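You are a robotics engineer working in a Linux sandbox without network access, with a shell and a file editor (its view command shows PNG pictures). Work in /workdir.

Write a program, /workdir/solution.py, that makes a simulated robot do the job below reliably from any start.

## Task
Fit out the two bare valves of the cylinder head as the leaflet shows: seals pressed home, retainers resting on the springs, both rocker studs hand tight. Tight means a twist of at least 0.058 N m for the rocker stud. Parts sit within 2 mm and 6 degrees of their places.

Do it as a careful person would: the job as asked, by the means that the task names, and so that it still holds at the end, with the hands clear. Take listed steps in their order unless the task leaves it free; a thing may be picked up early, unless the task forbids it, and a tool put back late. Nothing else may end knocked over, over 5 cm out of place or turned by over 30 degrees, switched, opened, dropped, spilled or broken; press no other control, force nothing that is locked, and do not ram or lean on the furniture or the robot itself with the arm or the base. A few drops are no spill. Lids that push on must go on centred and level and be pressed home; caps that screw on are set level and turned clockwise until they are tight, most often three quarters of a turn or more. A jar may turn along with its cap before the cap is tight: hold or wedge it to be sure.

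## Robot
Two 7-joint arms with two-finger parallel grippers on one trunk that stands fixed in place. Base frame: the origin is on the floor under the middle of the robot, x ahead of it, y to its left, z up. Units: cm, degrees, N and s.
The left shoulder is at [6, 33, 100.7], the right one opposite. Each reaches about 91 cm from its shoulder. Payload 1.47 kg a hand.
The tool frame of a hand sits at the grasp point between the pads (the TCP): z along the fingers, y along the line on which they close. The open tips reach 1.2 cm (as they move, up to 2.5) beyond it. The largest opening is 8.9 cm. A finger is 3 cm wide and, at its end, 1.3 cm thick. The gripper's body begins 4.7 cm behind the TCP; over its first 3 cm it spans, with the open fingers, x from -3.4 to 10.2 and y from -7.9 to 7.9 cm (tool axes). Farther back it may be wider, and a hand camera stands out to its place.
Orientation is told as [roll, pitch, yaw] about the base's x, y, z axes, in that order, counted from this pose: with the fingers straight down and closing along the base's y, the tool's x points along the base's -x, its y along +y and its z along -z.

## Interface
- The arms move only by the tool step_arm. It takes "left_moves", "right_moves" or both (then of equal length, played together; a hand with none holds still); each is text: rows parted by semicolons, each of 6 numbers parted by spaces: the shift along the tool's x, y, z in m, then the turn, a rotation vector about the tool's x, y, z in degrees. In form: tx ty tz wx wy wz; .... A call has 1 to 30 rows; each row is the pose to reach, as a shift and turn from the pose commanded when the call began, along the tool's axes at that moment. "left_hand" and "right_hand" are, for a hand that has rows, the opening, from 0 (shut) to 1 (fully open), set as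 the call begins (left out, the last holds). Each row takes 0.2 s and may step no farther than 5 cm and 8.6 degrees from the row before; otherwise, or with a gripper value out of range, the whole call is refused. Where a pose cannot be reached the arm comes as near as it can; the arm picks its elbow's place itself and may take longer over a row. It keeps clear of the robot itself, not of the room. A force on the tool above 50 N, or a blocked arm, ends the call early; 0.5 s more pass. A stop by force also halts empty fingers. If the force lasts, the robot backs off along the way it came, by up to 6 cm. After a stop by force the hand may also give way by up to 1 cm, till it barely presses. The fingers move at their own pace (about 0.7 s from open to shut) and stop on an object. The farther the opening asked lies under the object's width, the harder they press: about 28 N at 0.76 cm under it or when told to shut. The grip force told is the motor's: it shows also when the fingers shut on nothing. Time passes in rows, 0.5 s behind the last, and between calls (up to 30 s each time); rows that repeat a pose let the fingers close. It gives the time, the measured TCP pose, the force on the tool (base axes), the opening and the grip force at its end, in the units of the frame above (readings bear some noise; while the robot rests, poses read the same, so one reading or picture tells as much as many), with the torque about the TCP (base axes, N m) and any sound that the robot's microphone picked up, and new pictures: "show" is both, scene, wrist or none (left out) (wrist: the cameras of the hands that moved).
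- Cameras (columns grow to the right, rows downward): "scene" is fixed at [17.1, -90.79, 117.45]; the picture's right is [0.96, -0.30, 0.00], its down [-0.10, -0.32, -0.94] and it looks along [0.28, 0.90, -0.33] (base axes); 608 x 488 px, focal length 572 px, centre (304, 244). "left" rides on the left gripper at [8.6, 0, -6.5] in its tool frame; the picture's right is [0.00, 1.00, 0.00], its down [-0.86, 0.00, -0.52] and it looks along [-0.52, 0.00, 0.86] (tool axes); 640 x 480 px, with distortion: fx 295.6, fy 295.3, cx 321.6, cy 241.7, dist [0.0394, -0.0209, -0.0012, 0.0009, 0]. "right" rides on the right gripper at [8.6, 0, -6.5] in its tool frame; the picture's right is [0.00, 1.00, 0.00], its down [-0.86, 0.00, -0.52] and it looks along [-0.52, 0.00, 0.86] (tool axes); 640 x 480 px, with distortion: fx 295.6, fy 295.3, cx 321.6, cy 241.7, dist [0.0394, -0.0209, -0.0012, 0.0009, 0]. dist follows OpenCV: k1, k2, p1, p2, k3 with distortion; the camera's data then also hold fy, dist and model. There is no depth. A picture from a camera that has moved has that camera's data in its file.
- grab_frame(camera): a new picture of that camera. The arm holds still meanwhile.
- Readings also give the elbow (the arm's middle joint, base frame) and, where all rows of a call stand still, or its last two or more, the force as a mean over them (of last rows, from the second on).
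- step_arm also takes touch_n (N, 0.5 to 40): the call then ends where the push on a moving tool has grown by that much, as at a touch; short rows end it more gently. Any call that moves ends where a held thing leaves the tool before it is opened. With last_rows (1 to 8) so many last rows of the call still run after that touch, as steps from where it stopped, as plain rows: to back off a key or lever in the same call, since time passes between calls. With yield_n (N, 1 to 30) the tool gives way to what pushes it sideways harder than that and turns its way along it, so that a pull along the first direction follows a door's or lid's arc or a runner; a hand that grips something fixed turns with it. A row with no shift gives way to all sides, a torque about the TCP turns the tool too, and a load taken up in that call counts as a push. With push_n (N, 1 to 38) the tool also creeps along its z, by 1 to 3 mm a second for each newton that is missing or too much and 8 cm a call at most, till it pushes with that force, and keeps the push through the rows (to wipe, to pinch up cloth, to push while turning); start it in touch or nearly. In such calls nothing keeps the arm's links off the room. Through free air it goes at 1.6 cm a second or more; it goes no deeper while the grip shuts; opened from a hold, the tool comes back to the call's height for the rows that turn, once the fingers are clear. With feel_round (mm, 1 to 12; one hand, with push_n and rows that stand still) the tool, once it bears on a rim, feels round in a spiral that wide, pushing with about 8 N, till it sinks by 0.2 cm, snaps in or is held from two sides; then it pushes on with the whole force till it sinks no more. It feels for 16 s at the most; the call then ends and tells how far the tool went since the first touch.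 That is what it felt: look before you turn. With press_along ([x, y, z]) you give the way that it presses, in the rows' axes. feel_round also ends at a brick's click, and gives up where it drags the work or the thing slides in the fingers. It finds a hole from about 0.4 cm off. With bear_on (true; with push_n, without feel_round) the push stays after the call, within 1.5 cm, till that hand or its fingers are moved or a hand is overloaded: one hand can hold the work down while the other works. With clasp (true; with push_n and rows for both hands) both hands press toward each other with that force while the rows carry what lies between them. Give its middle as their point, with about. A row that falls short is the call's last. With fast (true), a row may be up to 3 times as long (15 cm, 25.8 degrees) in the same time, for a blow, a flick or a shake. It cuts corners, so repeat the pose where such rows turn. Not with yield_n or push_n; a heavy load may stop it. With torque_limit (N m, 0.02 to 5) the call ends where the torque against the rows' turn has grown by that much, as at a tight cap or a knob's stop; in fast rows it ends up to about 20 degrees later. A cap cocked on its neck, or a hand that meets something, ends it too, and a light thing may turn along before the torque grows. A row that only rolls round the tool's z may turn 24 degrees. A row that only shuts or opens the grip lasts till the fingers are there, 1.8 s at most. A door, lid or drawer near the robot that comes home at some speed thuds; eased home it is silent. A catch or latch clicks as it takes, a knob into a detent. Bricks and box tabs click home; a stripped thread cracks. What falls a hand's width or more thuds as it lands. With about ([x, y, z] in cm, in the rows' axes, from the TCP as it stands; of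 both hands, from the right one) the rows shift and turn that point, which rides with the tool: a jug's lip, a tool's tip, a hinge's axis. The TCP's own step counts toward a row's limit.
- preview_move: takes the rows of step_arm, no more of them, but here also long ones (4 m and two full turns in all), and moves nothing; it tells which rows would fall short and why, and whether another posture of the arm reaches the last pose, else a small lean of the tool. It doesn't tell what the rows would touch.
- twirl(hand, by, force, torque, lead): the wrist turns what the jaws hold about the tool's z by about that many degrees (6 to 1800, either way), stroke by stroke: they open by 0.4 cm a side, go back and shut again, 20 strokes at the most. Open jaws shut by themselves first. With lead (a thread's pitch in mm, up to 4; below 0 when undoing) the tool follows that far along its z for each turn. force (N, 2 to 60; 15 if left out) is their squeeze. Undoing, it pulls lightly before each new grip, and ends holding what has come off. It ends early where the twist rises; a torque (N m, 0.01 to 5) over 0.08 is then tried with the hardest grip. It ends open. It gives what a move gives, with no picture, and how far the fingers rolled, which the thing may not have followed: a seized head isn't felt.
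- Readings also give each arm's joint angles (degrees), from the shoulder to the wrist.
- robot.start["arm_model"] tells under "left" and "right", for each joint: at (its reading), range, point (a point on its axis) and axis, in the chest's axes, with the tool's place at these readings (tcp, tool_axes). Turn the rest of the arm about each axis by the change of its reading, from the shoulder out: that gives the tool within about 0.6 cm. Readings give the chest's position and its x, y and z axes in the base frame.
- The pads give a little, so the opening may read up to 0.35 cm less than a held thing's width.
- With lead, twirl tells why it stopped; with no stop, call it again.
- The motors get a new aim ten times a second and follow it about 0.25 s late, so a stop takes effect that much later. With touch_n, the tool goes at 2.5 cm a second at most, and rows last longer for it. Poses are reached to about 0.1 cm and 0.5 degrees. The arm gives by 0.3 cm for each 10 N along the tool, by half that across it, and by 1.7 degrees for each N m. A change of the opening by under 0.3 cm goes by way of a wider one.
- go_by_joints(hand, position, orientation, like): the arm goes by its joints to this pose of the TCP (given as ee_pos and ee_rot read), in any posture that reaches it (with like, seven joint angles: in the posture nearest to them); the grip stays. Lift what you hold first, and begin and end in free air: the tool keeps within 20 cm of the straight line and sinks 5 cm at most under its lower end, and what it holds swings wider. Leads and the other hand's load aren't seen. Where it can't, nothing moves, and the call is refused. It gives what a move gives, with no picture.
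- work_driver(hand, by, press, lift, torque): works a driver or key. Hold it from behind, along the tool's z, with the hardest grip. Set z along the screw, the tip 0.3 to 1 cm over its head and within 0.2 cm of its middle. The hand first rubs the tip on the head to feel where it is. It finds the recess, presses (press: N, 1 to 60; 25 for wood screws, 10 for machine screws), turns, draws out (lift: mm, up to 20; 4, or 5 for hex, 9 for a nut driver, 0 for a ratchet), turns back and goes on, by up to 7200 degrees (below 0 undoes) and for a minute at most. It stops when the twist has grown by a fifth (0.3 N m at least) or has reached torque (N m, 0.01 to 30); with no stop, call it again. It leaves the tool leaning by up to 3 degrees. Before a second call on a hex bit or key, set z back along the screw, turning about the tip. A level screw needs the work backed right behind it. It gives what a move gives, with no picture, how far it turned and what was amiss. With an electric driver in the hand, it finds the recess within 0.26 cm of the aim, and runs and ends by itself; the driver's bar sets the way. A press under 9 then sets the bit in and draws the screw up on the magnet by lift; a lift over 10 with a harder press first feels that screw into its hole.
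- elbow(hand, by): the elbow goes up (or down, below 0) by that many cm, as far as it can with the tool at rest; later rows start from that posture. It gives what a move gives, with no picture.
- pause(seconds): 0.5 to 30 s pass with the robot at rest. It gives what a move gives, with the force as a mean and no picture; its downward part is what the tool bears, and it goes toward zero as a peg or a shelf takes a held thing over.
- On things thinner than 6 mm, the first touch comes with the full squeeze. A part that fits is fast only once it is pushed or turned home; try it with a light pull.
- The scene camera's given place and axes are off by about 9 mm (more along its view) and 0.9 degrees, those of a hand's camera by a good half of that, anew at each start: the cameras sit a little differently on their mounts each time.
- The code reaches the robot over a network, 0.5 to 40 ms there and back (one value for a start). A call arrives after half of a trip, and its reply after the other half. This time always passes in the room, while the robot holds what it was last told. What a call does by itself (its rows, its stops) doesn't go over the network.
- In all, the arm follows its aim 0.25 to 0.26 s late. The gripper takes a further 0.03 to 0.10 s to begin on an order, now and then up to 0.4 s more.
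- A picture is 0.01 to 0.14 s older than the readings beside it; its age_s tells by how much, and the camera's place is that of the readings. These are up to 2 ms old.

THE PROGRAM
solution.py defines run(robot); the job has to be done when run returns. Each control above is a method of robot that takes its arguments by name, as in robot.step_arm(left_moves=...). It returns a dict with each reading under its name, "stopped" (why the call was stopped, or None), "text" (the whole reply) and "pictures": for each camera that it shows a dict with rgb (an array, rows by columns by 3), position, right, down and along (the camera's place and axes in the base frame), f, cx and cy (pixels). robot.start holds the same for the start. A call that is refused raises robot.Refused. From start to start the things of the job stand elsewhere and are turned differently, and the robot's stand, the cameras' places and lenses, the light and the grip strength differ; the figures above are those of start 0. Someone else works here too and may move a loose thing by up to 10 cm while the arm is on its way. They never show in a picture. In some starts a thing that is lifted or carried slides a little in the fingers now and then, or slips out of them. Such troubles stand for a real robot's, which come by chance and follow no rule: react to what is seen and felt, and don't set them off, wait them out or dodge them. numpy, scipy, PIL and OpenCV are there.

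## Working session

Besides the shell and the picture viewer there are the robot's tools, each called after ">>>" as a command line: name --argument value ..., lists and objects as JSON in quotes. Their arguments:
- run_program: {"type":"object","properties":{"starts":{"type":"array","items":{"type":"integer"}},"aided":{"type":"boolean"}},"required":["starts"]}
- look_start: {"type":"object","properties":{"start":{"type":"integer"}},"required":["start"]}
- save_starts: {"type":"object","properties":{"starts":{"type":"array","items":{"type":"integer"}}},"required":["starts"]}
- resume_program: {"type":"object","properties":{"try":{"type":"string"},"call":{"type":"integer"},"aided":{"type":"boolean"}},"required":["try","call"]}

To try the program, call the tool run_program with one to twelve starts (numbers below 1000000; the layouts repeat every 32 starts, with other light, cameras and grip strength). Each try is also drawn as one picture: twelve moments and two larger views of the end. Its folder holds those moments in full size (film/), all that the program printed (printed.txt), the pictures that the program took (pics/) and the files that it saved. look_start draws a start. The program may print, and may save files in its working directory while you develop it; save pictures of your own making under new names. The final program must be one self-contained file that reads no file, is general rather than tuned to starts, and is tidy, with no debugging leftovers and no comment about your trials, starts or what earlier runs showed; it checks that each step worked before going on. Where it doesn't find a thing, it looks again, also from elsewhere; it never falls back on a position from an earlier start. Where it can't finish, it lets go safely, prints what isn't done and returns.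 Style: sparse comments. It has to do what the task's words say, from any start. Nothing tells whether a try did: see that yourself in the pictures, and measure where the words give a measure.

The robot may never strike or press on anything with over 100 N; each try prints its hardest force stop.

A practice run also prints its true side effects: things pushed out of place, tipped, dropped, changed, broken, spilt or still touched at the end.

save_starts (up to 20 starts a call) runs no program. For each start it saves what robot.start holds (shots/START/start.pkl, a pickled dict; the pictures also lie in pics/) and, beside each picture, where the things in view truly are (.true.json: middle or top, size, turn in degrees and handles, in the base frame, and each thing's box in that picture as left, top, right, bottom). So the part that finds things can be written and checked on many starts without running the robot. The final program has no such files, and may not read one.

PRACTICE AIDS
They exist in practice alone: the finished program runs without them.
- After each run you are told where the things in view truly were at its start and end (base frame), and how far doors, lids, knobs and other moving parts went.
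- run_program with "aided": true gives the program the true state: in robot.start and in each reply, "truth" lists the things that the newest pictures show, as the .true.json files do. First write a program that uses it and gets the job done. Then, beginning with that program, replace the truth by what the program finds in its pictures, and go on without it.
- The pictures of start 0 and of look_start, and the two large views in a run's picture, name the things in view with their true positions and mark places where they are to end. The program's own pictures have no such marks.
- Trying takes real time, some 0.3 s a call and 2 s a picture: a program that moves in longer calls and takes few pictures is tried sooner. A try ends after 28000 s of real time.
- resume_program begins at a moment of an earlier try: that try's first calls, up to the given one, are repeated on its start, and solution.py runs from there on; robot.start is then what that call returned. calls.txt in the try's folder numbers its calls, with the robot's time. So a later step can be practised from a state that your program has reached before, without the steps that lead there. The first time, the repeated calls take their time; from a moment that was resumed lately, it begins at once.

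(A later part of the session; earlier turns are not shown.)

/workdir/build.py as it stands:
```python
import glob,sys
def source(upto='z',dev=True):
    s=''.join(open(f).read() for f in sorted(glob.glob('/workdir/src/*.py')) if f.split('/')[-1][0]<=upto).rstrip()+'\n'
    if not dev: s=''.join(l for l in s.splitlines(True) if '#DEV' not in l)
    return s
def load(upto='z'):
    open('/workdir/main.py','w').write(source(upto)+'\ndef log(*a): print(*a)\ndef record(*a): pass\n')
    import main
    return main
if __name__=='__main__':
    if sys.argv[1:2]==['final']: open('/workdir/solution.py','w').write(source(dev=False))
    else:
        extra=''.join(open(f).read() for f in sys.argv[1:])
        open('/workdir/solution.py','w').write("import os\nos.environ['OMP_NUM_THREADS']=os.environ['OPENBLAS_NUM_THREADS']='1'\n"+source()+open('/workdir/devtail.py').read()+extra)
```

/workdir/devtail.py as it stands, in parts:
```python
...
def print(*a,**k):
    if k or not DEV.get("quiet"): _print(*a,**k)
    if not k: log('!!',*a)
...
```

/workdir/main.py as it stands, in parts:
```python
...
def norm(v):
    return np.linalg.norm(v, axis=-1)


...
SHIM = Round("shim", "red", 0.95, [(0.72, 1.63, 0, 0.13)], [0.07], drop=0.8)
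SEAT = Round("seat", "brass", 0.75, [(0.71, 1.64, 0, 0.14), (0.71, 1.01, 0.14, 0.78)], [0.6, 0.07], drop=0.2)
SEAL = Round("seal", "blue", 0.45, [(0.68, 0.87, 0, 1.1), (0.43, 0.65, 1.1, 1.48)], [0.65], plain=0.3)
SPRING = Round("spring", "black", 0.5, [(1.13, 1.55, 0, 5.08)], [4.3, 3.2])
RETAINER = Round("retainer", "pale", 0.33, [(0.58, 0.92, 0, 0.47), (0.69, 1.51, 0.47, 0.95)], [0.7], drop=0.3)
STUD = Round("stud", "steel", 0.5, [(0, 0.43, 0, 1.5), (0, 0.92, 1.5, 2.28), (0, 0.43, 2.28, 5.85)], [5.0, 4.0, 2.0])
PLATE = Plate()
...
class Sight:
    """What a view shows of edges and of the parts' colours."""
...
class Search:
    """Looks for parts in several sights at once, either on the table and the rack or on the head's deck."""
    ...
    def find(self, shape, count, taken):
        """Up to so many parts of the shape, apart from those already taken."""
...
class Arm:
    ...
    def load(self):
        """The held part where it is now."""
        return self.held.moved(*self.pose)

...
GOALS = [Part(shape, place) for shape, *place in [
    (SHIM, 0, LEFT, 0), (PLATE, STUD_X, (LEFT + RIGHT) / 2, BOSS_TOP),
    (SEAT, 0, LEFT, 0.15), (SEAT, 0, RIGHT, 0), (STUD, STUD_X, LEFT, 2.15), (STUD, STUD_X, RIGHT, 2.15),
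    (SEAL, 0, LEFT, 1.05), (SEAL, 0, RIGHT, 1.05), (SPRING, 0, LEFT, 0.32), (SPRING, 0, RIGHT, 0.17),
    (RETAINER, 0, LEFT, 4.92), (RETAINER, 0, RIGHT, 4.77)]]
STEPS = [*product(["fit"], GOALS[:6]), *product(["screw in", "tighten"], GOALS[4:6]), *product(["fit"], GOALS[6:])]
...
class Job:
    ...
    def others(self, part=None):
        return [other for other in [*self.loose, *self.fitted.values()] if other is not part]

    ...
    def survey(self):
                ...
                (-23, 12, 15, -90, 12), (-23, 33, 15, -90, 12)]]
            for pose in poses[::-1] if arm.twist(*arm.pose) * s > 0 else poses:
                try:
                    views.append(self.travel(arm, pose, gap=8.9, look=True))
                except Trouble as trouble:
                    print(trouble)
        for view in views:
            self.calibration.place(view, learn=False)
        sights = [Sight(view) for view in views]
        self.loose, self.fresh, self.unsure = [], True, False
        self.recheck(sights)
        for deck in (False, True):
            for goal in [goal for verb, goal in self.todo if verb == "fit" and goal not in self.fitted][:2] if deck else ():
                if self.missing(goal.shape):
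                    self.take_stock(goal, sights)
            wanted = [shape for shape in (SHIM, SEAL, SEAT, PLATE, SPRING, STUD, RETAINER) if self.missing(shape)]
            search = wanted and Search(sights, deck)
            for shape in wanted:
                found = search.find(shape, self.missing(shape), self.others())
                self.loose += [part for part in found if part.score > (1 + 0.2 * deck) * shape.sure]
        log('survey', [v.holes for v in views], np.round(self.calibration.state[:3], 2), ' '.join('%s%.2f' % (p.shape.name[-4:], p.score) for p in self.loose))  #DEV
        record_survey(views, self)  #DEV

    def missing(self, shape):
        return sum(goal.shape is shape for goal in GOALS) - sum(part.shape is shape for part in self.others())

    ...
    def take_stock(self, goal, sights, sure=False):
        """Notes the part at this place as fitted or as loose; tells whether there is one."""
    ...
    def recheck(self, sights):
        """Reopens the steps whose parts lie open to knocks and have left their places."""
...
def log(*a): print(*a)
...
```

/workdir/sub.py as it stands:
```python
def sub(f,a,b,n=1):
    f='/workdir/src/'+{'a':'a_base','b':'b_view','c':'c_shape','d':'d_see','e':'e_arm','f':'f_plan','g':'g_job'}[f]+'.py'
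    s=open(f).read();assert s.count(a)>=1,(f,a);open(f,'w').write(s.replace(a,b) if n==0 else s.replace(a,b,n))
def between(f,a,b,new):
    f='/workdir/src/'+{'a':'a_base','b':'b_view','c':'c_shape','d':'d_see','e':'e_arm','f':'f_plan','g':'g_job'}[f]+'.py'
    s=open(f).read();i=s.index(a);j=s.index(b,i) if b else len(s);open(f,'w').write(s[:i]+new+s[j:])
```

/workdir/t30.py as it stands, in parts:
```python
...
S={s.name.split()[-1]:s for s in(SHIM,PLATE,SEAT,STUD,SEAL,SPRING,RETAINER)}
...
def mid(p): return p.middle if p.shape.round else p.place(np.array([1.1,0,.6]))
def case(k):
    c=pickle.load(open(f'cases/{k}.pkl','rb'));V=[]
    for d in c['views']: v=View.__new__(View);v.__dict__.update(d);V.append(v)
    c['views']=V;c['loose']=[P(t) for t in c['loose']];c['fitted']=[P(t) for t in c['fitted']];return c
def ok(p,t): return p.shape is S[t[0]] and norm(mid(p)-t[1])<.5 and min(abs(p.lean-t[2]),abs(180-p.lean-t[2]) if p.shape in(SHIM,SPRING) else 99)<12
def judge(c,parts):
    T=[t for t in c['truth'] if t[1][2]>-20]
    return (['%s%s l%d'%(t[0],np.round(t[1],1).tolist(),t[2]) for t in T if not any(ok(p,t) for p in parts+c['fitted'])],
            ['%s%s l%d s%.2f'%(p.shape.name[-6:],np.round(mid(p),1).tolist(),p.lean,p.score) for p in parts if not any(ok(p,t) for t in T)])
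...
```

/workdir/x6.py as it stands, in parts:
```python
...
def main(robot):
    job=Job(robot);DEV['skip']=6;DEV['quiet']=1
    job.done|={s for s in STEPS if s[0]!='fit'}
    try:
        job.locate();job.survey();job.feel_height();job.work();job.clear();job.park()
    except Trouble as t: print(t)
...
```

```bash
cd /workdir; sed -n 301,600p src/g_job.py; cat devtail.py; cat x6.py
```

```text
        arm.shift(RISE * Z, touch_n=8)

    def insert(self, arm, goal, place):
        """Lines the held part up with its place by sight, then lowers it by touch; if need be, again from another side."""
        hover = Part(goal.shape, np.r_[goal.position[:2], ENTRY[goal.shape].height + 1.1])
        for attempt in range(3):
            position, axes = hand_pose(arm.held, arm.grip.pose(goal, place.spin)[1], hover)
            self.travel(arm, (position + Z, axes))
            for _ in range(3):
                self.look_at_load(arm, hand_pose(arm.held, axes, hover), attempt > 0)
                if norm(arm.load.position[:2] - goal.position[:2]) < 0.25 and arm.load.lean < 3:
                    break
            arm.settle(*hand_pose(arm.held, axes, Part(goal.shape, hover.position - 0.6 * Z)))
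            if self.lower(arm, goal):
                return place
            arm.barred.append(arm.pose)
            arm.shift((hover.position - arm.load.position) * Z, touch_n=10)
            if arm.stopped:
                return place
            place = Planner([arm], self.others(), arm).access(goal, arm.grip, arm, goal.shape.drop) or place
        raise Trouble(f"the {label(goal)} does not go in")

    def lower(self, arm, goal):
        """Brings the held part down past every rim, feeling round where it rests on one."""
        def miss():
            log('  low', np.round(arm.load.position - goal.position, 2), arm.stopped[-90:-45], arm.heard, arm.reply[arm.side + '_force'], truth_near(arm.load, goal))  #DEV
            return arm.load.position - goal.position

        def press(force, aim=0.0):
            arm.shift(-miss() * [aim, aim, 1] - 0.6 * Z, touch_n=force, pace=1.5)

        shape, slack, arm.heard = goal.shape, ENTRY[goal.shape].slack, ""
        press(3, 0.6)
        if shape is STUD and angle(arm.axes[:, 2], -Z) > 40:
            return miss()[2] < 0.2
        if shape is PLATE:
            for _ in range(6):
                if norm(miss()[:2]) < 0.09:
                    break
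                arm.shift(0.3 * Z - 0.6 * miss() * [1, 1, 0])
                press(2)
            return miss()[2] < slack
        for _ in range(3):
            before = miss()[2]
            if before < slack:
                break
            arm.step([arm.pose] * 2, push_n=6, feel_round=3, press_along=list(-Z @ arm.axes))
            if miss()[2] > before - 0.15:
                break
        if shape is SEAL:
            if miss()[2] < slack and "snap" not in arm.heard:
                press(16)
            return "snap" in arm.heard or miss()[2] < 0.15
        if shape is STUD:
            return "two sides" in arm.stopped and miss()[2] < 0.9 and norm(miss()[:2]) < 0.5
        return miss()[2] < max(slack, 0.3)

    def fish_out(self, part):
        """Drags a part out from under the head's overhang, with the fingers laid between the table and the head's face."""
        (x, y, z), gap = part.middle, np.ptp(part.place(part.shape.faces)[:, 1]) + 1.1
        for tilt, arm in product((30, 34, 38, 45), self.arms) if x > -11.7 and z < TABLE + 2 and gap < 8.5 else ():
            axes = hand_axes(180, tilt)
            points, back = np.r_[finger_points(gap), BODY] @ axes.T, -axes[:, 2]
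            ends = [x + 0.3, y, TABLE + 0.1] - points[points[:, 2].argmin()] * [1, 0, 1] - np.outer(np.arange(0, 6, 0.1), X)
            end = ends[(clearance(ends[:, None] + points).min(1) > 0).argmax()]
            start, drag = end - 0.8 * X, min(x + 12.4, 3) * X
            way = along(np.array([end, end - drag, end - drag + RISE * back]))
            if clearance(way[:, None] + points, self.others(part)).min() < -0.1 or arm.effort(way, axes).max() > 1.5:
                continue
            self.travel(arm, (start + RISE * back, axes), gap=gap, look=True)
            arm.go((start + 0.7 * back, axes), touch_n=3)
            arm.go((start - 0.4 * Z, axes), touch_n=2, pace=0.2)
            log('fish down', np.round(arm.position - end, 2), bool(arm.stopped), tilt, arm.side)  #DEV
            arm.shift(min(ends[0, 0] - start[0], 2.2) * X + 0.03 * Z, touch_n=3, pace=0.2)
            log('fish in', np.round(arm.position - end, 2), bool(arm.stopped), arm.reply[arm.side + '_force'])  #DEV
            arm.step([arm.pose], gap=0)
            log('fish grip', arm.gap, arm.reply[arm.side + '_force'])  #DEV
            arm.shift(0.12 * Z - drag, touch_n=5, pace=0.5)
            log('fish out', np.round(arm.position - end, 2), arm.gap, arm.stopped[:60], truth_near(part))  #DEV
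            arm.step([arm.pose], gap=gap)
            arm.shift(RISE * back, touch_n=8)
            self.unsure = True
            return True
        return False

    def fit_in(self, goal):
        """Does one carry toward the goal, or out of the wanted part's way; tells whether the part is in its place now."""
        if goal in self.fitted:
            return True
        shape = goal.shape
        parts = sorted((part for part in self.loose if part.shape is shape),
                       key=lambda part: (misplacement(part, goal) > 1, part.lean > 35))
        if not parts:
            raise Lost(f"no {shape.name} is in sight")
        choice = self.plan(parts, [Target(goal, shape.drop, 0, True)])
        if (not choice or choice[1].grip.cost > 6) and any(self.fish_out(part) for part in parts):
            return False
        near = sorted((part for part in self.loose if part not in parts), key=lambda part: norm(part.middle - parts[0].middle))
        if not (choice := choice or self.plan([part for part in near if norm(part.middle - parts[0].middle) < 7])):
            raise Lost(f"there is no way to take the {shape.name}")
        part, carry = choice
        arm = carry.arm
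        self.pick(part, carry)
        if not carry.target.final:
            self.put_down(arm, carry.target, carry.place)
            return False
        self.release(arm, self.insert(arm, goal, carry.place).gap)
        view = arm.go((np.r_[arm.position[:2], max(arm.position[2] + 5, 11)], arm.axes), look=True)
        if not self.take_stock(goal, [Sight(view)], "snap" in arm.heard):
            raise Lost(f"the {label(goal)} is not in its place")
        return goal in self.fitted

    def clear(self):
        """After a mishap: lifts the hand, and sets what it still holds down on the table."""
        arm = self.active
        if not arm:
            return
        if not arm.held and arm.gap > 0.3:
            arm.step([arm.pose], gap=arm.gap + 0.5)
        arm.shift(Z * np.clip(12 - arm.position[2], 0.1, 7), touch_n=8)
        if arm.held:
            planner = Planner([arm], self.others(), arm)
            for rest in planner.rests(arm.held.shape):
                if place := planner.access(rest.part, arm.grip, arm, 0.6):
                    return self.put_down(arm, rest, place)
            arm.shift(Z * (TABLE - arm.position[2]), touch_n=3)
            self.release(arm, arm.gap + 1)
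            arm.shift(RISE * Z)

    # ------------------------------------------------------------ screwing

    def stroke(self, stud, grips, yaws, gap, sink=0.0):
        """The arm and the grip that can turn the stud farthest at a time, with the first yaw and the span."""
        ways = []
        spins = np.array([about(Z, yaw) for yaw in yaws])
        for grip in grips:
            positions, axes = grip.pose(stud, spins)
            roomy = hand_room(positions - sink * Z, axes, gap, self.others(stud)).min(1) > 0.03
            for arm in self.arms:
                free = roomy & (arm.effort(positions + Z, axes) < 1.3) & (np.abs(arm.twist(positions, axes)) < 120)
                for start, end in np.flatnonzero(np.diff(np.r_[0, free, 0])).reshape(-1, 2):
                    if (span := min(yaws[start] - yaws[end - 1], 165)) > 25:
                        ways.append((np.log(span) - grip.tilt / 70 + 0.03 * (arm is self.active),
                                     arm, grip, (yaws[start] + yaws[end - 1] + span) / 2, span))
        if not ways:
            raise Trouble(f"the {label(stud)} cannot be turned")
        log('stroke', [(w[1].side, w[2].tilt, int(w[3]), int(w[4])) for w in [max(ways, key=lambda way: way[0])]])  #DEV
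        return max(ways, key=lambda way: way[0])[1:]

    def turn_stud(self, arm, stud, degrees, lead=0.0, **options):
        """Turns the hand clockwise about the stud, following the thread's lead."""
        (position, axes), centre = arm.pose, stud.position
        steps = np.linspace(0, degrees, 1 + int(np.ceil(abs(degrees) / (20 if options.get("fast") else 8.3))))[1:]
        arm.step([(centre + about(Z, -a) @ (position - centre) - lead * a / 360 * Z, about(Z, -a) @ axes) for a in steps], **options)
        if arm.stopped:
            raise Trouble(f"the hand was held up at the {label(stud)}: {arm.stopped}")

    def take_hold(self, arm, stud, pose, width):
        arm.go(pose, touch_n=4)
        if norm(arm.position - pose[0]) > 0.5:
            raise Trouble(f"the fingers met something at the {label(stud)}")
        arm.step([arm.pose], gap=0)
        if abs(arm.gap - width) > 0.35:
            raise Trouble(f"the fingers missed the {label(stud)}")

    def screw_in(self, goal):
        """Runs the stud down by its shank, on which the fingers slip once it is seated."""
        stud, down = self.fitted[goal], Part(STUD, goal.position - THREAD * Z)
        left = stud.position[2] - down.position[2]
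        grips = [Grip(STUD, STUD.holds[0], tilt, 0.9, 0) for tilt in TILTS[:9]]
        arm, grip, first, span = self.stroke(stud, grips, np.arange(360, 0, -5), 2.2, left)
        position, axes = grip.pose(stud, about(Z, first))
        self.travel(arm, (position + 3.5 * Z, axes), gap=1.9)
        for turned in np.arange(0, left / LEAD * 360 + 160, span):
            self.take_hold(arm, stud, (position - min(LEAD * turned / 360, left) * Z, axes), grip.width)
            self.turn_stud(arm, stud, span, LEAD)
            arm.step([arm.pose], gap=1.9)
            self.turn_stud(arm, stud, -span, fast=True)
        seen, right = self.inspect(down, [Sight(arm.shift(5 * Z, look=True))])
        if not seen:
            raise Lost(f"the {label(goal)} is not screwed in")
        log('screwed', truth_near(seen, down))  #DEV
        stud.position[2] = down.position[2] if right else min(seen.position[2], goal.position[2])
        return right

    def twist_on(self, arm, stud):
        """The torque with which the stud resists the hand, in N m."""
        lever = turn(Z * self.calibration.state[3]) @ (arm.position - stud.position) / 100
        return arm.reply[arm.side + "_torque"][2] + np.cross(lever, arm.reply[arm.side + "_force"])[2]

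    def tighten(self, goal):
        """Turns the stud by its hexagon until it holds the twist. Only the fingers' corners fit in beside the plate's riser."""
        stud = self.fitted[goal]
        grips = [Grip(STUD, STUD.holds[2], tilt, 0.28 - tilt / 43, -1.15) for tilt in range(0, 22, 3)]
        arm, grip, first, span = self.stroke(stud, grips, np.arange(194, 146, -2) + 18 * (stud.position[1] < LEFT - 1), 2.1)
        position, axes = grip.pose(stud, about(Z, first))
        self.travel(arm, (position + 5 * Z, axes), gap=2.6, look=True)
        arm.go((position + 1.3 * Z, axes), touch_n=3)
        for back in (0, 0.05, 0.1, 0.15):
            arm.settle(position + 0.9 * Z - back * X, axes)
            arm.go((position - 0.7 * Z - back * X, axes), touch_n=3, pace=0.2)
            log('hex off', np.round(arm.position - position, 2), bool(arm.stopped), arm.reply[arm.side + '_force'])  #DEV
            if arm.position[2] < position[2]:
                break
        self.take_hold(arm, stud, (arm.position + 0.08 * Z, arm.axes), grip.width)
        twists = [TIGHT]
        for _ in range(round(span / 4.6)):
            self.turn_stud(arm, stud, 4.6)
            twists.append(self.twist_on(arm, stud))
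            log('  hex %.3f' % twists[-1], arm.gap, arm.heard, arm.reply[arm.side + '_force'], [t['yaw'] for t in arm.reply.get('truth', []) if 'stud' in t['name'] and abs(t['centre'][1] - self.calibration.state[1] - stud.position[1]) < 1])  #DEV
            if tight := np.mean(twists[-2:]) > TIGHT + TWIST_MARGIN:
                break
        arm.step([arm.pose], gap=2.4)
        arm.shift(6 * Z, touch_n=6)
        if not tight:
            self.done.remove(("screw in", goal))
        return tight

    # ------------------------------------------------------------ the order of things

    def work(self):
        """Takes the first step that is open, again and again; after a mishap it looks over the bench anew."""
        actions, patience = {"fit": self.fit_in, "screw in": self.screw_in, "tighten": self.tighten}, dict.fromkeys(STEPS, 12)
        while steps := [step for step in self.todo if patience[step] > 0 or step[0] != "tighten"]:
            if DEV.get('skip') and patience[steps[0]] < DEV['skip']: log('SKIP', label(steps[0][1])); self.done.add(steps[0]); self.fitted.setdefault(steps[0][1], Part(steps[0][1].shape, steps[0][1].position)); continue  #DEV
            if patience[step := steps[0]] <= 0:
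                break
            checkpoint(self)  #DEV
            patience[step] -= 1
            try:
                if self.unsure:
                    self.clear()
                    self.survey()
                elif actions[step[0]](step[1]):
                    self.done.add(step)
                    for arm in self.arms:
                        arm.barred = []
            except Trouble as trouble:
                print(trouble)
                self.unsure = True


def run(robot):
    job = Job(robot)
    try:
        job.locate()
        job.survey()
        job.feel_height()
        job.work()
    except Trouble as trouble:
        print(trouble)
    try:
        job.clear()
        job.park()
    except Trouble as trouble:
        print(trouble)
    if job.todo:
        print("not done:", ", ".join(f"{verb} the {label(goal)}" for verb, goal in job.todo))

import pickle,time,traceback
cv2.setNumThreads(1)
class Logged:
    def __init__(s,robot):
        s._r=robot;s.start=robot.start;s.Refused=robot.Refused;s.n=0;s.last=robot.start;s.f=open('log.pkl','wb');s.truth={}
    def __getattr__(s,name):
        f=getattr(s._r,name)
        def call(**kw):
            s.n+=1
            o=f(**kw)
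            if 't' in o: s.last=o
            pickle.dump((s.n,name,kw,{k:v for k,v in o.items() if k!='pictures'}),s.f);s.f.flush()
            return o
        return call
DEV={}
def log(*a):
    r=DEV['robot']
    if DEV.get('prev')==(r.n,str(a)): return
    DEV['prev']=r.n,str(a)
    with open('dev.txt','a') as f: print('%3d %4.0f'%(r.n,r.last['t']),*a,file=f)
_print=print
def print(*a,**k):
    if k or not DEV.get("quiet"): _print(*a,**k)
    if not k: log('!!',*a)
def flat(p): return p.shape.name,p.position,p.axes
def truth_near(p,goal=None):
    T=DEV['robot'].last.get('truth') or [];cal=DEV['job'].calibration
    c=p.middle if p.shape.round else p.place(np.array([1.1,0,.6]))
    T=[t for t in T if t['name'].endswith(p.shape.name)]
    if not T: return None
    t=min(T,key=lambda t:norm(cal.to_head(np.array(t['centre']))[0]-c))
    o=DEV.get('origin',cal.state[:3])
    if goal: return 'T %s l%d'%(np.round(np.array(t['centre'])-o-(c-p.position)-goal.position,2),t['tilt'])
    return np.array(t['centre'])-o,t['tilt'],t['yaw'],c
def record(tag,view,prior,others,seen):
    t=truth_near(seen)
    log(tag,seen.shape.name,'h%d s%.2f'%(view.holes,seen.score),'d',np.round(seen.middle-prior.middle,2),'at',np.round(seen.position,2),'l%.1f'%seen.lean,*(['ERR',np.round(t[3]-t[0],2),'l%d'%t[1]] if t else []))
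    with open('fits.pkl','ab') as f: pickle.dump((DEV['robot'].n,tag,view.__dict__,flat(prior),[flat(o) for o in others],flat(seen),t),f)
def describe(c):
    g=c.grip;tip=g.position+g.axes[:,2]*tip_reach(g.width)
    a=g.pose(c.part,c.pick.spin);b=g.pose(c.target.part,c.place.spin)
    return '== %s %s %s b%d e%.1f/%.1f c%.1f(%.1f,%.1f,%.1f) t%d gap%.1f way%d %s'%(c.part.shape.name,np.round(c.part.middle,1),c.arm.side,g.tilt,tip[2],tip[0],c.cost,g.cost,c.pick.cost,c.place.cost,angle(a[1][:,2],-Z),c.pick.gap-g.width,len(c.pick.empty),'' if c.target.final else 'REST %s'%np.round(c.target.part.middle))
def record_survey(views,job):
    with open('surveys.pkl','ab') as f: pickle.dump((DEV['robot'].n,[v.__dict__ for v in views],[flat(p) for p in job.loose],[flat(p) for p in job.fitted.values()],job.calibration.__dict__),f)
def checkpoint(job):
    with open('states.pkl','ab') as f: pickle.dump((DEV['robot'].n,job.calibration.__dict__,[flat(p) for p in job.loose],{GOALS.index(g):flat(p) for g,p in job.fitted.items()},[STEPS.index(s) for s in job.done],job.active and job.active.side,job.surveys,DEV['robot'].start['arm_model'],DEV.get('origin')),f)
def restore(robot,run,n):
    import glob
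    S={s.name:s for s in(SHIM,PLATE,SEAT,STUD,SEAL,SPRING,RETAINER)}
    with open(glob.glob('/workdir/runs/'+run+'/states.pkl')[0],'rb') as f:
        while (st:=pickle.load(f))[0]!=n: pass
    robot.start['arm_model']=st[7];job=Job(robot);job.calibration.__dict__.update(st[1])
    if st[8] is not None: DEV['origin']=st[8]
    job.loose=[Part(S[a],b,c) for a,b,c in st[2]];job.fitted={GOALS[k]:Part(S[a],b,c) for k,(a,b,c) in st[3].items()};job.done={STEPS[k] for k in st[4]};job.surveys=st[6]
    for a in job.arms:
        a.note(a.reply)
        if a.side==st[5]: job.active=a
    return job
_run=run;_init=Job.__init__
def init(self,robot): _init(self,robot);DEV['job']=self
Job.__init__=init
def run(robot):
    DEV['robot']=r=Logged(robot);t0=time.time()
    for t in robot.start.get('truth') or []:
        if 'shim' in t['name'] and robot.start['t']==0: DEV['origin']=np.array([t['centre'][0]+17,t['centre'][1]-26,84.2])
    try: (DEV.get('main') or _run)(r)
    except Exception: print(traceback.format_exc())
    log('end real %.0f cpu %.0f'%(time.time()-t0,time.process_time()))

# practice only: let parts go on the way, to exercise the recovery
import random as _random
_step=Arm.step
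def step(self,poses,gap=None,**o):
    D=DEV.setdefault('drops',{})
    if self.held is None or gap is not None: return _step(self,poses,gap,**o)
    job=DEV['job'];key=GOALS.index(job.todo[0][1])
    R=DEV.setdefault('rng',_random.Random(int(abs(DEV['robot'].start['right_force'][0])*1000+DEV['robot'].start['left_joint angles'][2]*100+DEV['robot'].start['pictures']['left']['rgb'].sum())))
    if key not in D:
        D[key]=None
        if R.random()<DEV.get('p',{}).get(self.held.shape.name,0.6):
            D[key]=('up',self.position[2]+R.uniform(6.5,9)) if R.random()<0.5 else ('way',R.uniform(0,1.3)**1.5*norm(self.position[:2]-GOALS[key].position[:2]))
            if D[key][0]=='way' and R.random()<0.3: D[key]=('way',0.7)
            if D[key][0]=='way': D[key]+=(self.position[2]+5,)
    d=D[key]
    if d:
        for k,(p,a) in enumerate(poses):
            q=self.held.moved(p,a).middle
            if (p[2]>d[1] if d[0]=='up' else p[2]>d[2] and norm(q[:2]-GOALS[key].position[:2])<d[1]+0.3):
                D[key]=None;name=self.held.shape.name
                _step(self,poses[:k+1]);log('DROP',name,np.round(self.load.middle,1),'l%d'%self.load.lean)
                self.held=None;DEV['dropped']=name
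                rest=(poses[k+1:k+3]+[poses[min(k+2,len(poses)-1)]]*2)[:2]
                try: _step(self,rest,self.width+0.5)
                except Trouble: _step(self,[self.pose],self.width+0.5)
                _step(self,[self.pose],0)
                raise Lost(f"the {name} slipped from the fingers")
    return _step(self,poses,gap,**o)
Arm.step=step
_survey=Job.survey
def survey(self):
    seen={};_note=Arm.note
    def note(a,r):
        _note(a,r)
        for t in r.get('truth') or []: seen[t['name'],tuple(np.round(t['centre']))]=t
    Arm.note=note
    try: _survey(self)
    finally: Arm.note=_note
    if n:=DEV.pop('dropped',None):
        log('LAND',n,[(np.round(np.array(t['centre'])-DEV['origin'],1).tolist(),t['tilt']) for t in seen.values() if t['name'].endswith(n)],'SEEN',[(np.round(p.middle,1).tolist(),int(p.lean),round(p.score,2)) for p in self.others() if p.shape.name==n])
Job.survey=survey
def main(robot):
    job=Job(robot);DEV['skip']=6;DEV['quiet']=1
    job.done|={s for s in STEPS if s[0]!='fit'}
    try:
        job.locate();job.survey();job.feel_height();job.work();job.clear();job.park()
    except Trouble as t: print(t)
DEV['main']=main
```

```bash
cd /workdir; cat t30.py; echo ------; cat t33.py; echo ------; cat t31.py; echo -----; cat mk30.py; ls cases | wc -l; cat t27.py; cat t15.py
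```

```text
import os
os.environ['OMP_NUM_THREADS']=os.environ['OPENBLAS_NUM_THREADS']='1'
import build,sys,pickle,glob,time
if not os.environ.get('NB'): build.load()
from main import *
cv2.setNumThreads(1)
S={s.name.split()[-1]:s for s in(SHIM,PLATE,SEAT,STUD,SEAL,SPRING,RETAINER)}
def P(t): return Part(S[t[0].split()[-1]],t[1],t[2])
def mid(p): return p.middle if p.shape.round else p.place(np.array([1.1,0,.6]))
def case(k):
    c=pickle.load(open(f'cases/{k}.pkl','rb'));V=[]
    for d in c['views']: v=View.__new__(View);v.__dict__.update(d);V.append(v)
    c['views']=V;c['loose']=[P(t) for t in c['loose']];c['fitted']=[P(t) for t in c['fitted']];return c
def ok(p,t): return p.shape is S[t[0]] and norm(mid(p)-t[1])<.5 and min(abs(p.lean-t[2]),abs(180-p.lean-t[2]) if p.shape in(SHIM,SPRING) else 99)<12
def judge(c,parts):
    T=[t for t in c['truth'] if t[1][2]>-20]
    return (['%s%s l%d'%(t[0],np.round(t[1],1).tolist(),t[2]) for t in T if not any(ok(p,t) for p in parts+c['fitted'])],
            ['%s%s l%d s%.2f'%(p.shape.name[-6:],np.round(mid(p),1).tolist(),p.lean,p.score) for p in parts if not any(ok(p,t) for t in T)])
if __name__=='__main__':
  for f in sorted(glob.glob('cases/*.pkl')):
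    k=f[6:-4];c=case(k);m,w=judge(c,c['loose'])
    if m or w: print(k,c['name'],'MISS',*m,'FALSE',*w)
------
from t31 import *
for k,sh,deck in (('196_355',STUD,0),('202_78',PLATE,0),('214_71',PLATE,0),('212_95',PLATE,0),('193_400',SEAL,1),('220_65',PLATE,1),('196_66',PLATE,1),('210_688',SPRING,1)):
    c=case(k);sights=[Sight(v) for v in c['views']];t0=time.time();s=Search(sights,deck)
    taken=[p for p in c['loose']+c['fitted'] if p.shape is not sh or p in c['fitted']]
    print(k,[np.round(t[1],1) for t in c['truth'] if S[t[0]] is sh],'%.1fs'%(time.time()-t0))
    for x,y in s.peaks(sh,taken,6):
        t0=time.time();p=best_pose(sh,x,y,sights,taken);print('   ',x,y,np.round(mid(p),1),'l%d s%.2f e%.2f sunk%.2f %.1fs'%(p.lean,p.score,p.edge_score,p.sunk(taken),time.time()-t0))
------
from t30 import *
from PIL import Image
def crops(c,pt,parts=(),n=6,R=2.6,size=150):
    V=[v for v in c['views'] if (np.abs(v.project(np.array(pt,float))-[320,220])<[305,205]).all()]
    V=sorted(V,key=lambda v:norm(v.eye-pt))[:n];row=[]
    for v in V:
        u=v.project(np.array(pt,float));r=R*v.focal[0]/((pt-v.eye)@v.axes[:,2]);k=size/2/r
        im=cv2.warpAffine(v.rgb,np.array([[k,0,size/2-k*u[0]],[0,k,size/2-k*u[1]]]),(size,size),flags=cv2.INTER_CUBIC)
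        for p,col in zip(parts,((0,255,0),(255,0,255))):
            m=Sight(v).model(p,[])
            if m:
                for q in (m[0][:len(m[2])]-u)*k+size/2: cv2.circle(im,(int(q[0]),int(q[1])),0,col,-1)
        row.append(im)
    return np.concatenate(row+[np.zeros((size,size,3),np.uint8)]*(n-len(row)),1)
if __name__=='__main__':
    rows=[]
    for k,pt in (('193_150',(-13.1,15.4,-9.9)),('193_286',(-22.9,9.2,-10.8)),('196_147',(-12.5,17.1,-10.8)),('210_147',(-24,11.9,-10.8)),('210_147',(-11.5,6.7,-10.7)),('210_322',(-24.2,12.8,-10.8)),('210_147',(-13.1,22.3,-10.5))):
        c=case(k);rows.append(crops(c,np.array(pt)))
        sights=sorted([Sight(v) for v in c['views']],key=lambda s:norm(s.view.eye-pt))[:5]
        for l in (0,180):
            p=fit(resting(SEAT,*pt[:2],l),sights,(.2,.2,.05,1,1,0));print(k,l,'s%.2f e%.2f'%(p.score,p.edge_score),np.round(p.middle,2),end=' | ')
        print()
    Image.fromarray(np.concatenate(rows)).save('v/c.png')
-----
# cases for offline perception: the first survey after each slip, with the truth
import pickle,glob,sys,os,numpy as np
from lay import SH,origin
os.makedirs('cases',exist_ok=True)
def load(p):
    with open(p,'rb') as f:
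        try:
            while True: yield pickle.load(f)
        except EOFError: pass
for d in sorted(glob.glob('runs/'+sys.argv[1])):
    s=int(d.split('start')[1]);o=origin(s%32)
    L={n:(kw,r) for n,name,kw,r in load(d+'/log.pkl')}
    slips=[(int(l.split()[0]),l.split('the ')[1].split(' slipped')[0]) for l in open(d+'/dev.txt') if 'slipped' in l]
    for n,views,loose,fitted,cal in load(d+'/surveys.pkl'):
        hit=[x for x in slips if n-32<x[0]<n];slips=[x for x in slips if x not in hit]
        if not hit: continue
        T={}
        for m in range(hit[-1][0]+1,n+1):
            if m in L and L[m][0].get('show'):
                for t in L[m][1].get('truth',[]):
                    if t['name'] in SH: T[t['name'],tuple(np.round(t['centre']))]=(SH[t['name']],np.array(t['centre'])-o,t['tilt'],t['yaw'])
        pickle.dump(dict(views=views,loose=loose,fitted=fitted,truth=list(T.values()),name=hit[-1][1].split()[-1]),open(f'cases/{s}_{n}.pkl','wb'))
59
from t15 import *
for s in map(int,sys.argv[1:]):
  job=setup(s);job.loose=[p for p in job.loose if p.shape in (SPRING,)];print(s,origin(s))
  for x,y in ((-23,-20),(-23,20),(-12,2),(-16,39)):
    test(job,resting(SEAT,x,y,180),GOALS[2])
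    test(job,resting(RETAINER,x,y,180),GOALS[10])
from t10 import *
import main
main.log=lambda *a:None;main.describe=lambda c:''
def test(job,p,goal):
    t=time.time();job.loose.append(p)
    r=job.plan([p],[Target(goal,goal.shape.drop,0,True)]);job.loose.remove(p)
    print(p.shape.name,np.round(p.middle,1),'l%d'%p.lean,(desc(r[1])+('' if r[1].target.final else '->l%d'%(r[1].target.part.lean))) if r else None,'%.0fs'%(time.time()-t),flush=True)
if __name__=='__main__':
  job=setup(1);job.loose=[p for p in job.loose if p.shape in (RETAINER,SPRING)]
  for x,y in ((-23,20),(-11.7,20.3),(-2.2,11.4),(-9.3,14)):
    test(job,resting(SHIM,x,y),GOALS[0])
    test(job,resting(SEAT,x,y,180),GOALS[2])
    test(job,resting(RETAINER,x,y,180),GOALS[10])
  for x in (-10.8,-11.4):
    for h in (0,20): test(job,resting(SEAL,x,2.1,90,h),GOALS[7])
  test(job,resting(SEAL,-11.3,.6),GOALS[7])
```

```bash
cd /workdir; cp -r src bak/src_c11a; python3 - <<'E'
from sub import *
between('g',"        sights = [Sight(view) for view in views]\n        self.loose, self.fresh","        log('survey'",
'''        self.loose, self.fresh, self.unsure = [], True, False
        self.find_parts([Sight(view) for view in views])
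''')
sub('g','''    def missing(self, shape):
''','''    def find_parts(self, sights):
        """Finds the parts that are not fitted: on the table and the rack, else at their places or on the deck."""
        self.recheck(sights)
        table, deck, doubtful = Search(sights), None, {}
        for shape in (SHIM, SEAL, SEAT, PLATE, SPRING, STUD, RETAINER):
            found = table.find(shape, self.missing(shape), self.others())
            self.loose += [part for part in found if part.score > 1.3 * shape.sure]
            doubtful[shape] = [part for part in found if part not in self.loose]
        for goal in [goal for verb, goal in self.todo if verb == "fit" and goal not in self.fitted][:2]:
            if self.missing(goal.shape):
                self.take_stock(goal, sights)
        for shape, found in doubtful.items():
            if self.missing(shape):
                deck = deck or Search(sights, deck=True)
                found += deck.find(shape, self.missing(shape), self.others())
                self.loose += sorted(found, key=lambda part: -part.score)[:self.missing(shape)]

    def missing(self, shape):
''')
E
cat > t35.py <<'E'
from t30 import *
import main
main.log=lambda *a:None
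def inventory(c,whole=False):
    job=Job.__new__(Job);job.fitted={}
    for p in c['fitted']:
        g=min((g for g in GOALS if g.shape is p.shape),key=lambda g:norm(g.position-p.position));job.fitted[g]=p
    name=c.get('name')
    gs=[g for g in GOALS if g.shape is S.get(name)]
    # the slipped part is not fitted
    T=[t for t in c['truth'] if t[0]==name and t[1][2]>-20]
    for g in gs[::-1]:
        if g in job.fitted and not any(norm(mid(job.fitted[g])-t[1])<.3 for t in T) and any(norm(t[1][:2]-g.position[:2])<1.5 for t in T): del job.fitted[g]
    job.done={s for s in STEPS if s[1] in job.fitted}
    job.loose=[] if whole or not name else [p for p in c['loose'] if p.shape is not S[name] and any(ok(p,t) for t in c['truth'])]
    job.recheck=lambda s:None
    job.find_parts([Sight(v) for v in c['views']])
    return job
if __name__=='__main__':
  K=[f[6:-4] for f in sorted(glob.glob('cases/*.pkl'))]
  a=sys.argv[1:]
  K=K[int(a[0])::2] if a[0] in '01' else [k for k in K if k in a or case(k)['name'] in a]
  for k in K:
    c=case(k);t0=time.time();job=inventory(c);c['fitted']=list(job.fitted.values());m,w=judge(c,job.loose)
    good=' '.join('%.2f/%.2f'%(p.score,p.edge_score) for p in job.loose if p.shape is S[c['name']] and any(ok(p,t) for t in c['truth']))
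    print(k,c['name'],good,*(['MISS',*m] if m else []),*(['FALSE',*w] if w else []),'%.0fs'%(time.time()-t0),flush=True)
E
python3 -c "import build;build.load()"; (NB=1 timeout 560 python3 t35.py 0 > o1.txt 2>&1 & NB=1 timeout 560 python3 t35.py 1 > o2.txt 2>&1; wait); cat o1.txt o2.txt | sort -k2,2 -k1,1
```

```text
196_66 plate  MISS plate[8.0, 4.6, 0.7] l3 FALSE  plate[6.1, 4.8, 2.8] l0 s0.39 9s
199_79 plate  MISS plate[11.9, 8.6, -10.6] l0 FALSE  plate[-2.2, 21.1, 3.3] l46 s0.92 15s
202_78 plate 0.99/0.59 6s
212_95 plate  MISS plate[-11.3, -18.0, -10.7] l158 FALSE  plate[-11.2, -18.0, -10.8] l1 s1.01 5s
214_71 plate  MISS plate[-12.8, -18.5, -9.6] l149 FALSE  plate[6.5, 9.9, 1.3] l42 s0.68 22s
220_65 plate  MISS plate[5.1, 1.2, 2.4] l34 FALSE  plate[-2.0, 22.5, 2.5] l49 s0.60 15s
193_596 retainer  FALSE tainer[-10.7, -21.6, -10.7] l0 s1.13 tainer[-17.0, -4.9, -8.4] l0 s0.46 5s
196_596 retainer 1.13/0.66 0.49/0.48 MISS seat[-11.9, 17.4, -10.8] l0 stud[-17.2, -13.2, -8.8] l96 FALSE spring[7.3, 6.6, 1.6] l90 s0.78 35s
199_411 retainer 0.49/0.47 MISS retainer[-3.4, 4.2, 1.0] l157 plate[11.9, 8.6, -10.6] l0 stud[-12.1, -19.3, -10.4] l96 FALSE tainer[-3.2, 4.2, 0.5] l180 s0.50 27s
199_496 retainer 0.60/0.43 MISS plate[11.9, 8.6, -10.6] l0 stud[-12.1, -19.3, -10.4] l96 34s
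199_521 retainer 0.64/0.47 MISS plate[11.9, 8.6, -10.6] l0 stud[-12.1, -19.3, -10.4] l96 43s
202_689 retainer 1.16/0.67 MISS seat[-8.0, 12.9, -10.8] l0 plate[-12.5, -20.0, -9.6] l19 stud[6.6, 1.6, 0.8] l96 3s
210_780 retainer 1.21/0.63 0.48/0.45 MISS seat[-21.6, 9.9, -10.8] l180 shim[1.4, 5.1, 0.2] l177 seal[0.0, 8.0, 2.9] l0 FALSE spring[7.2, 6.6, 1.6] l89 s0.88 24s
212_746 retainer  FALSE tainer[-11.9, 2.8, -10.7] l0 s1.19 3s
214_816 retainer 1.16/0.65 MISS seat[-22.1, -19.9, -10.8] l180 retainer[-17.4, -11.9, -9.1] l0 plate[-12.8, -18.5, -9.6] l149 seal[0.0, 7.9, 2.9] l0 FALSE tainer[-22.0, -19.9, -10.7] l0 s0.55 spring[4.3, -22.3, 1.5] l89 s0.62 25s
214_863 retainer 0.44/0.43 MISS plate[-12.8, -18.5, -9.6] l149 seal[0.0, 7.9, 2.9] l0 FALSE spring[-2.1, 22.5, 1.7] l80 s0.56 26s
193_400 seal 1.04/0.55 0.86/0.55 16s
199_284 seal 1.05/0.57 1.00/0.52 MISS plate[11.9, 8.6, -10.6] l0 stud[-12.1, -19.3, -10.4] l96 6s
199_332 seal 1.07/0.58 MISS plate[11.9, 8.6, -10.6] l0 stud[-12.1, -19.3, -10.4] l96 4s
210_477 seal  MISS retainer[-16.2, -13.5, -9.1] l0 shim[-12.4, 23.4, -10.1] l40 seal[-13.1, 22.3, -10.5] l0 FALSE seal[-13.1, 22.3, -10.3] l134 s0.65 tainer[-16.1, -13.4, -9.0] l14 s0.44 29s
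212_508 seal 0.93/0.40 MISS plate[7.5, 5.5, 1.8] l176 25s
212_531 seal 0.90/0.44 MISS plate[7.5, 5.5, 1.8] l176 5s
214_461 seal 1.00/0.52 MISS plate[-12.8, -18.5, -9.6] l149 seal[0.2, 8.0, 4.9] l35 FALSE seal[0.2, 8.0, 5.0] l4 s0.80 19s
220_523 seal 0.86/0.38 MISS plate[7.5, 1.0, 1.5] l35 5s
193_102 seat 1.15/0.63 0.96/0.51 21s
193_150 seat 0.99/0.51 MISS retainer[-17.0, -4.9, -8.4] l0 FALSE tainer[-17.1, -4.9, -8.5] l12 s0.45 13s
196_147 seat 1.17/0.65 1.16/0.59 5s
202_159 seat 1.22/0.66 1.11/0.64 9s
210_147 seat 1.18/0.65 1.09/0.71 MISS seal[-13.1, 22.3, -10.5] l0 FALSE seal[-13.1, 22.2, -10.3] l132 s0.76 8s
210_322 seat 1.10/0.74 MISS shim[-12.4, 23.4, -10.1] l40 seal[-13.1, 22.3, -10.5] l0 FALSE seal[-13.1, 22.2, -10.3] l133 s0.69 8s
212_205 seat 1.16/0.64 1.06/0.69 MISS plate[6.0, 5.8, 1.9] l180 18s
214_156 seat 1.20/0.66 1.05/0.75 MISS plate[-12.8, -18.5, -9.6] l149 FALSE  plate[-12.8, -18.6, -9.8] l19 s0.62 18s
220_145 seat 1.23/0.68 1.15/0.59 MISS shim[0.0, 8.0, 0.1] l0 plate[5.1, 1.2, 2.4] l34 37s
193_53 shim  2s
199_51 shim  3s
210_52 shim 1.17/0.64 12s
212_55 shim 1.30/0.68 12s
193_542 spring  FALSE spring[-9.9, 27.7, -8.7] l0 s0.98 tainer[-16.9, -15.9, -9.1] l0 s0.54 tainer[-17.0, -4.9, -8.4] l0 s0.48 seal[-0.5, 11.2, 0.7] l179 s1.01 spring[-25.9, -6.9, -9.6] l89 s0.63 37s
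196_473 spring 0.86/0.60 MISS seat[-11.9, 17.4, -10.8] l0 stud[-17.2, -13.2, -8.8] l96 FALSE spring[5.9, 21.8, 1.5] l90 s0.60 19s
202_555 spring 0.91/0.65 MISS seat[-8.0, 12.9, -10.8] l0 plate[-12.5, -20.0, -9.6] l19 stud[6.6, 1.6, 0.8] l96 seal[0.0, 8.0, 1.8] l0 FALSE seal[-9.3, -17.7, -10.1] l68 s0.57 21s
202_630 spring 0.90/0.65 MISS seat[-8.0, 12.9, -10.8] l0 plate[-12.5, -20.0, -9.6] l19 stud[6.6, 1.6, 0.8] l96 7s
210_688 spring  MISS seat[-21.6, 9.9, -10.8] l180 shim[1.4, 5.1, 0.2] l177 seal[0.0, 8.0, 2.9] l0 FALSE spring[7.2, 6.2, 1.6] l90 s0.86 40s
212_601 spring 0.91/0.63 MISS seat[-7.9, 13.7, -10.8] l180 plate[7.5, 5.5, 1.8] l176 seal[0.0, 8.0, 1.8] l0 FALSE seal[-9.5, 17.0, -10.0] l61 s0.58 18s
212_690 spring 0.94/0.65 MISS seat[-7.9, 13.7, -10.8] l180 plate[7.5, 5.5, 1.8] l176 4s
214_668 spring 0.54/0.26 MISS seat[-22.1, -19.9, -10.8] l180 spring[-21.6, 2.2, -3.6] l0 plate[-12.8, -18.5, -9.6] l149 seal[0.0, 7.9, 2.9] l0 43s
214_748 spring  MISS seat[-22.1, -19.9, -10.8] l180 plate[-12.8, -18.5, -9.6] l149 seal[0.0, 7.9, 2.9] l0 FALSE seal[-9.5, 16.9, -10.0] l61 s0.57 33s
193_180 stud 0.86/0.47 0.77/0.39 9s
193_286 stud 0.79/0.40 MISS retainer[-17.0, -4.9, -8.4] l0 FALSE tainer[-17.1, -4.9, -8.5] l13 s0.45 stud[8.5, 21.7, 1.5] l95 s0.57 34s
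196_304 stud 0.83/0.37 0.81/0.40 8s
196_355 stud  MISS stud[-17.2, -13.2, -8.8] l96 FALSE stud[6.8, 23.3, 1.2] l105 s0.50 24s
199_207 stud 0.75/0.37 MISS plate[11.9, 8.6, -10.6] l0 28s
202_348 stud 0.83/0.42 MISS stud[4.6, 8.0, 5.1] l0 FALSE stud[8.5, -21.5, 1.7] l88 s0.54 47s
210_402 stud 0.78/0.38 MISS shim[-12.4, 23.4, -10.1] l40 seal[-13.1, 22.3, -10.5] l0 FALSE seal[-13.1, 22.2, -10.3] l134 s0.65 7s
214_355 stud  MISS plate[-12.8, -18.5, -9.6] l149 stud[-21.8, 17.9, -10.4] l96 FALSE  plate[-1.1, 22.5, 1.9] l26 s0.76 stud[3.2, 23.3, 1.1] l93 s0.90 35s
220_358 stud 0.68/0.35 MISS plate[7.5, 1.0, 1.5] l35 FALSE  plate[-2.6, 22.4, 1.8] l24 s0.60 stud[4.5, 23.0, 1.6] l82 s0.50 45s
```

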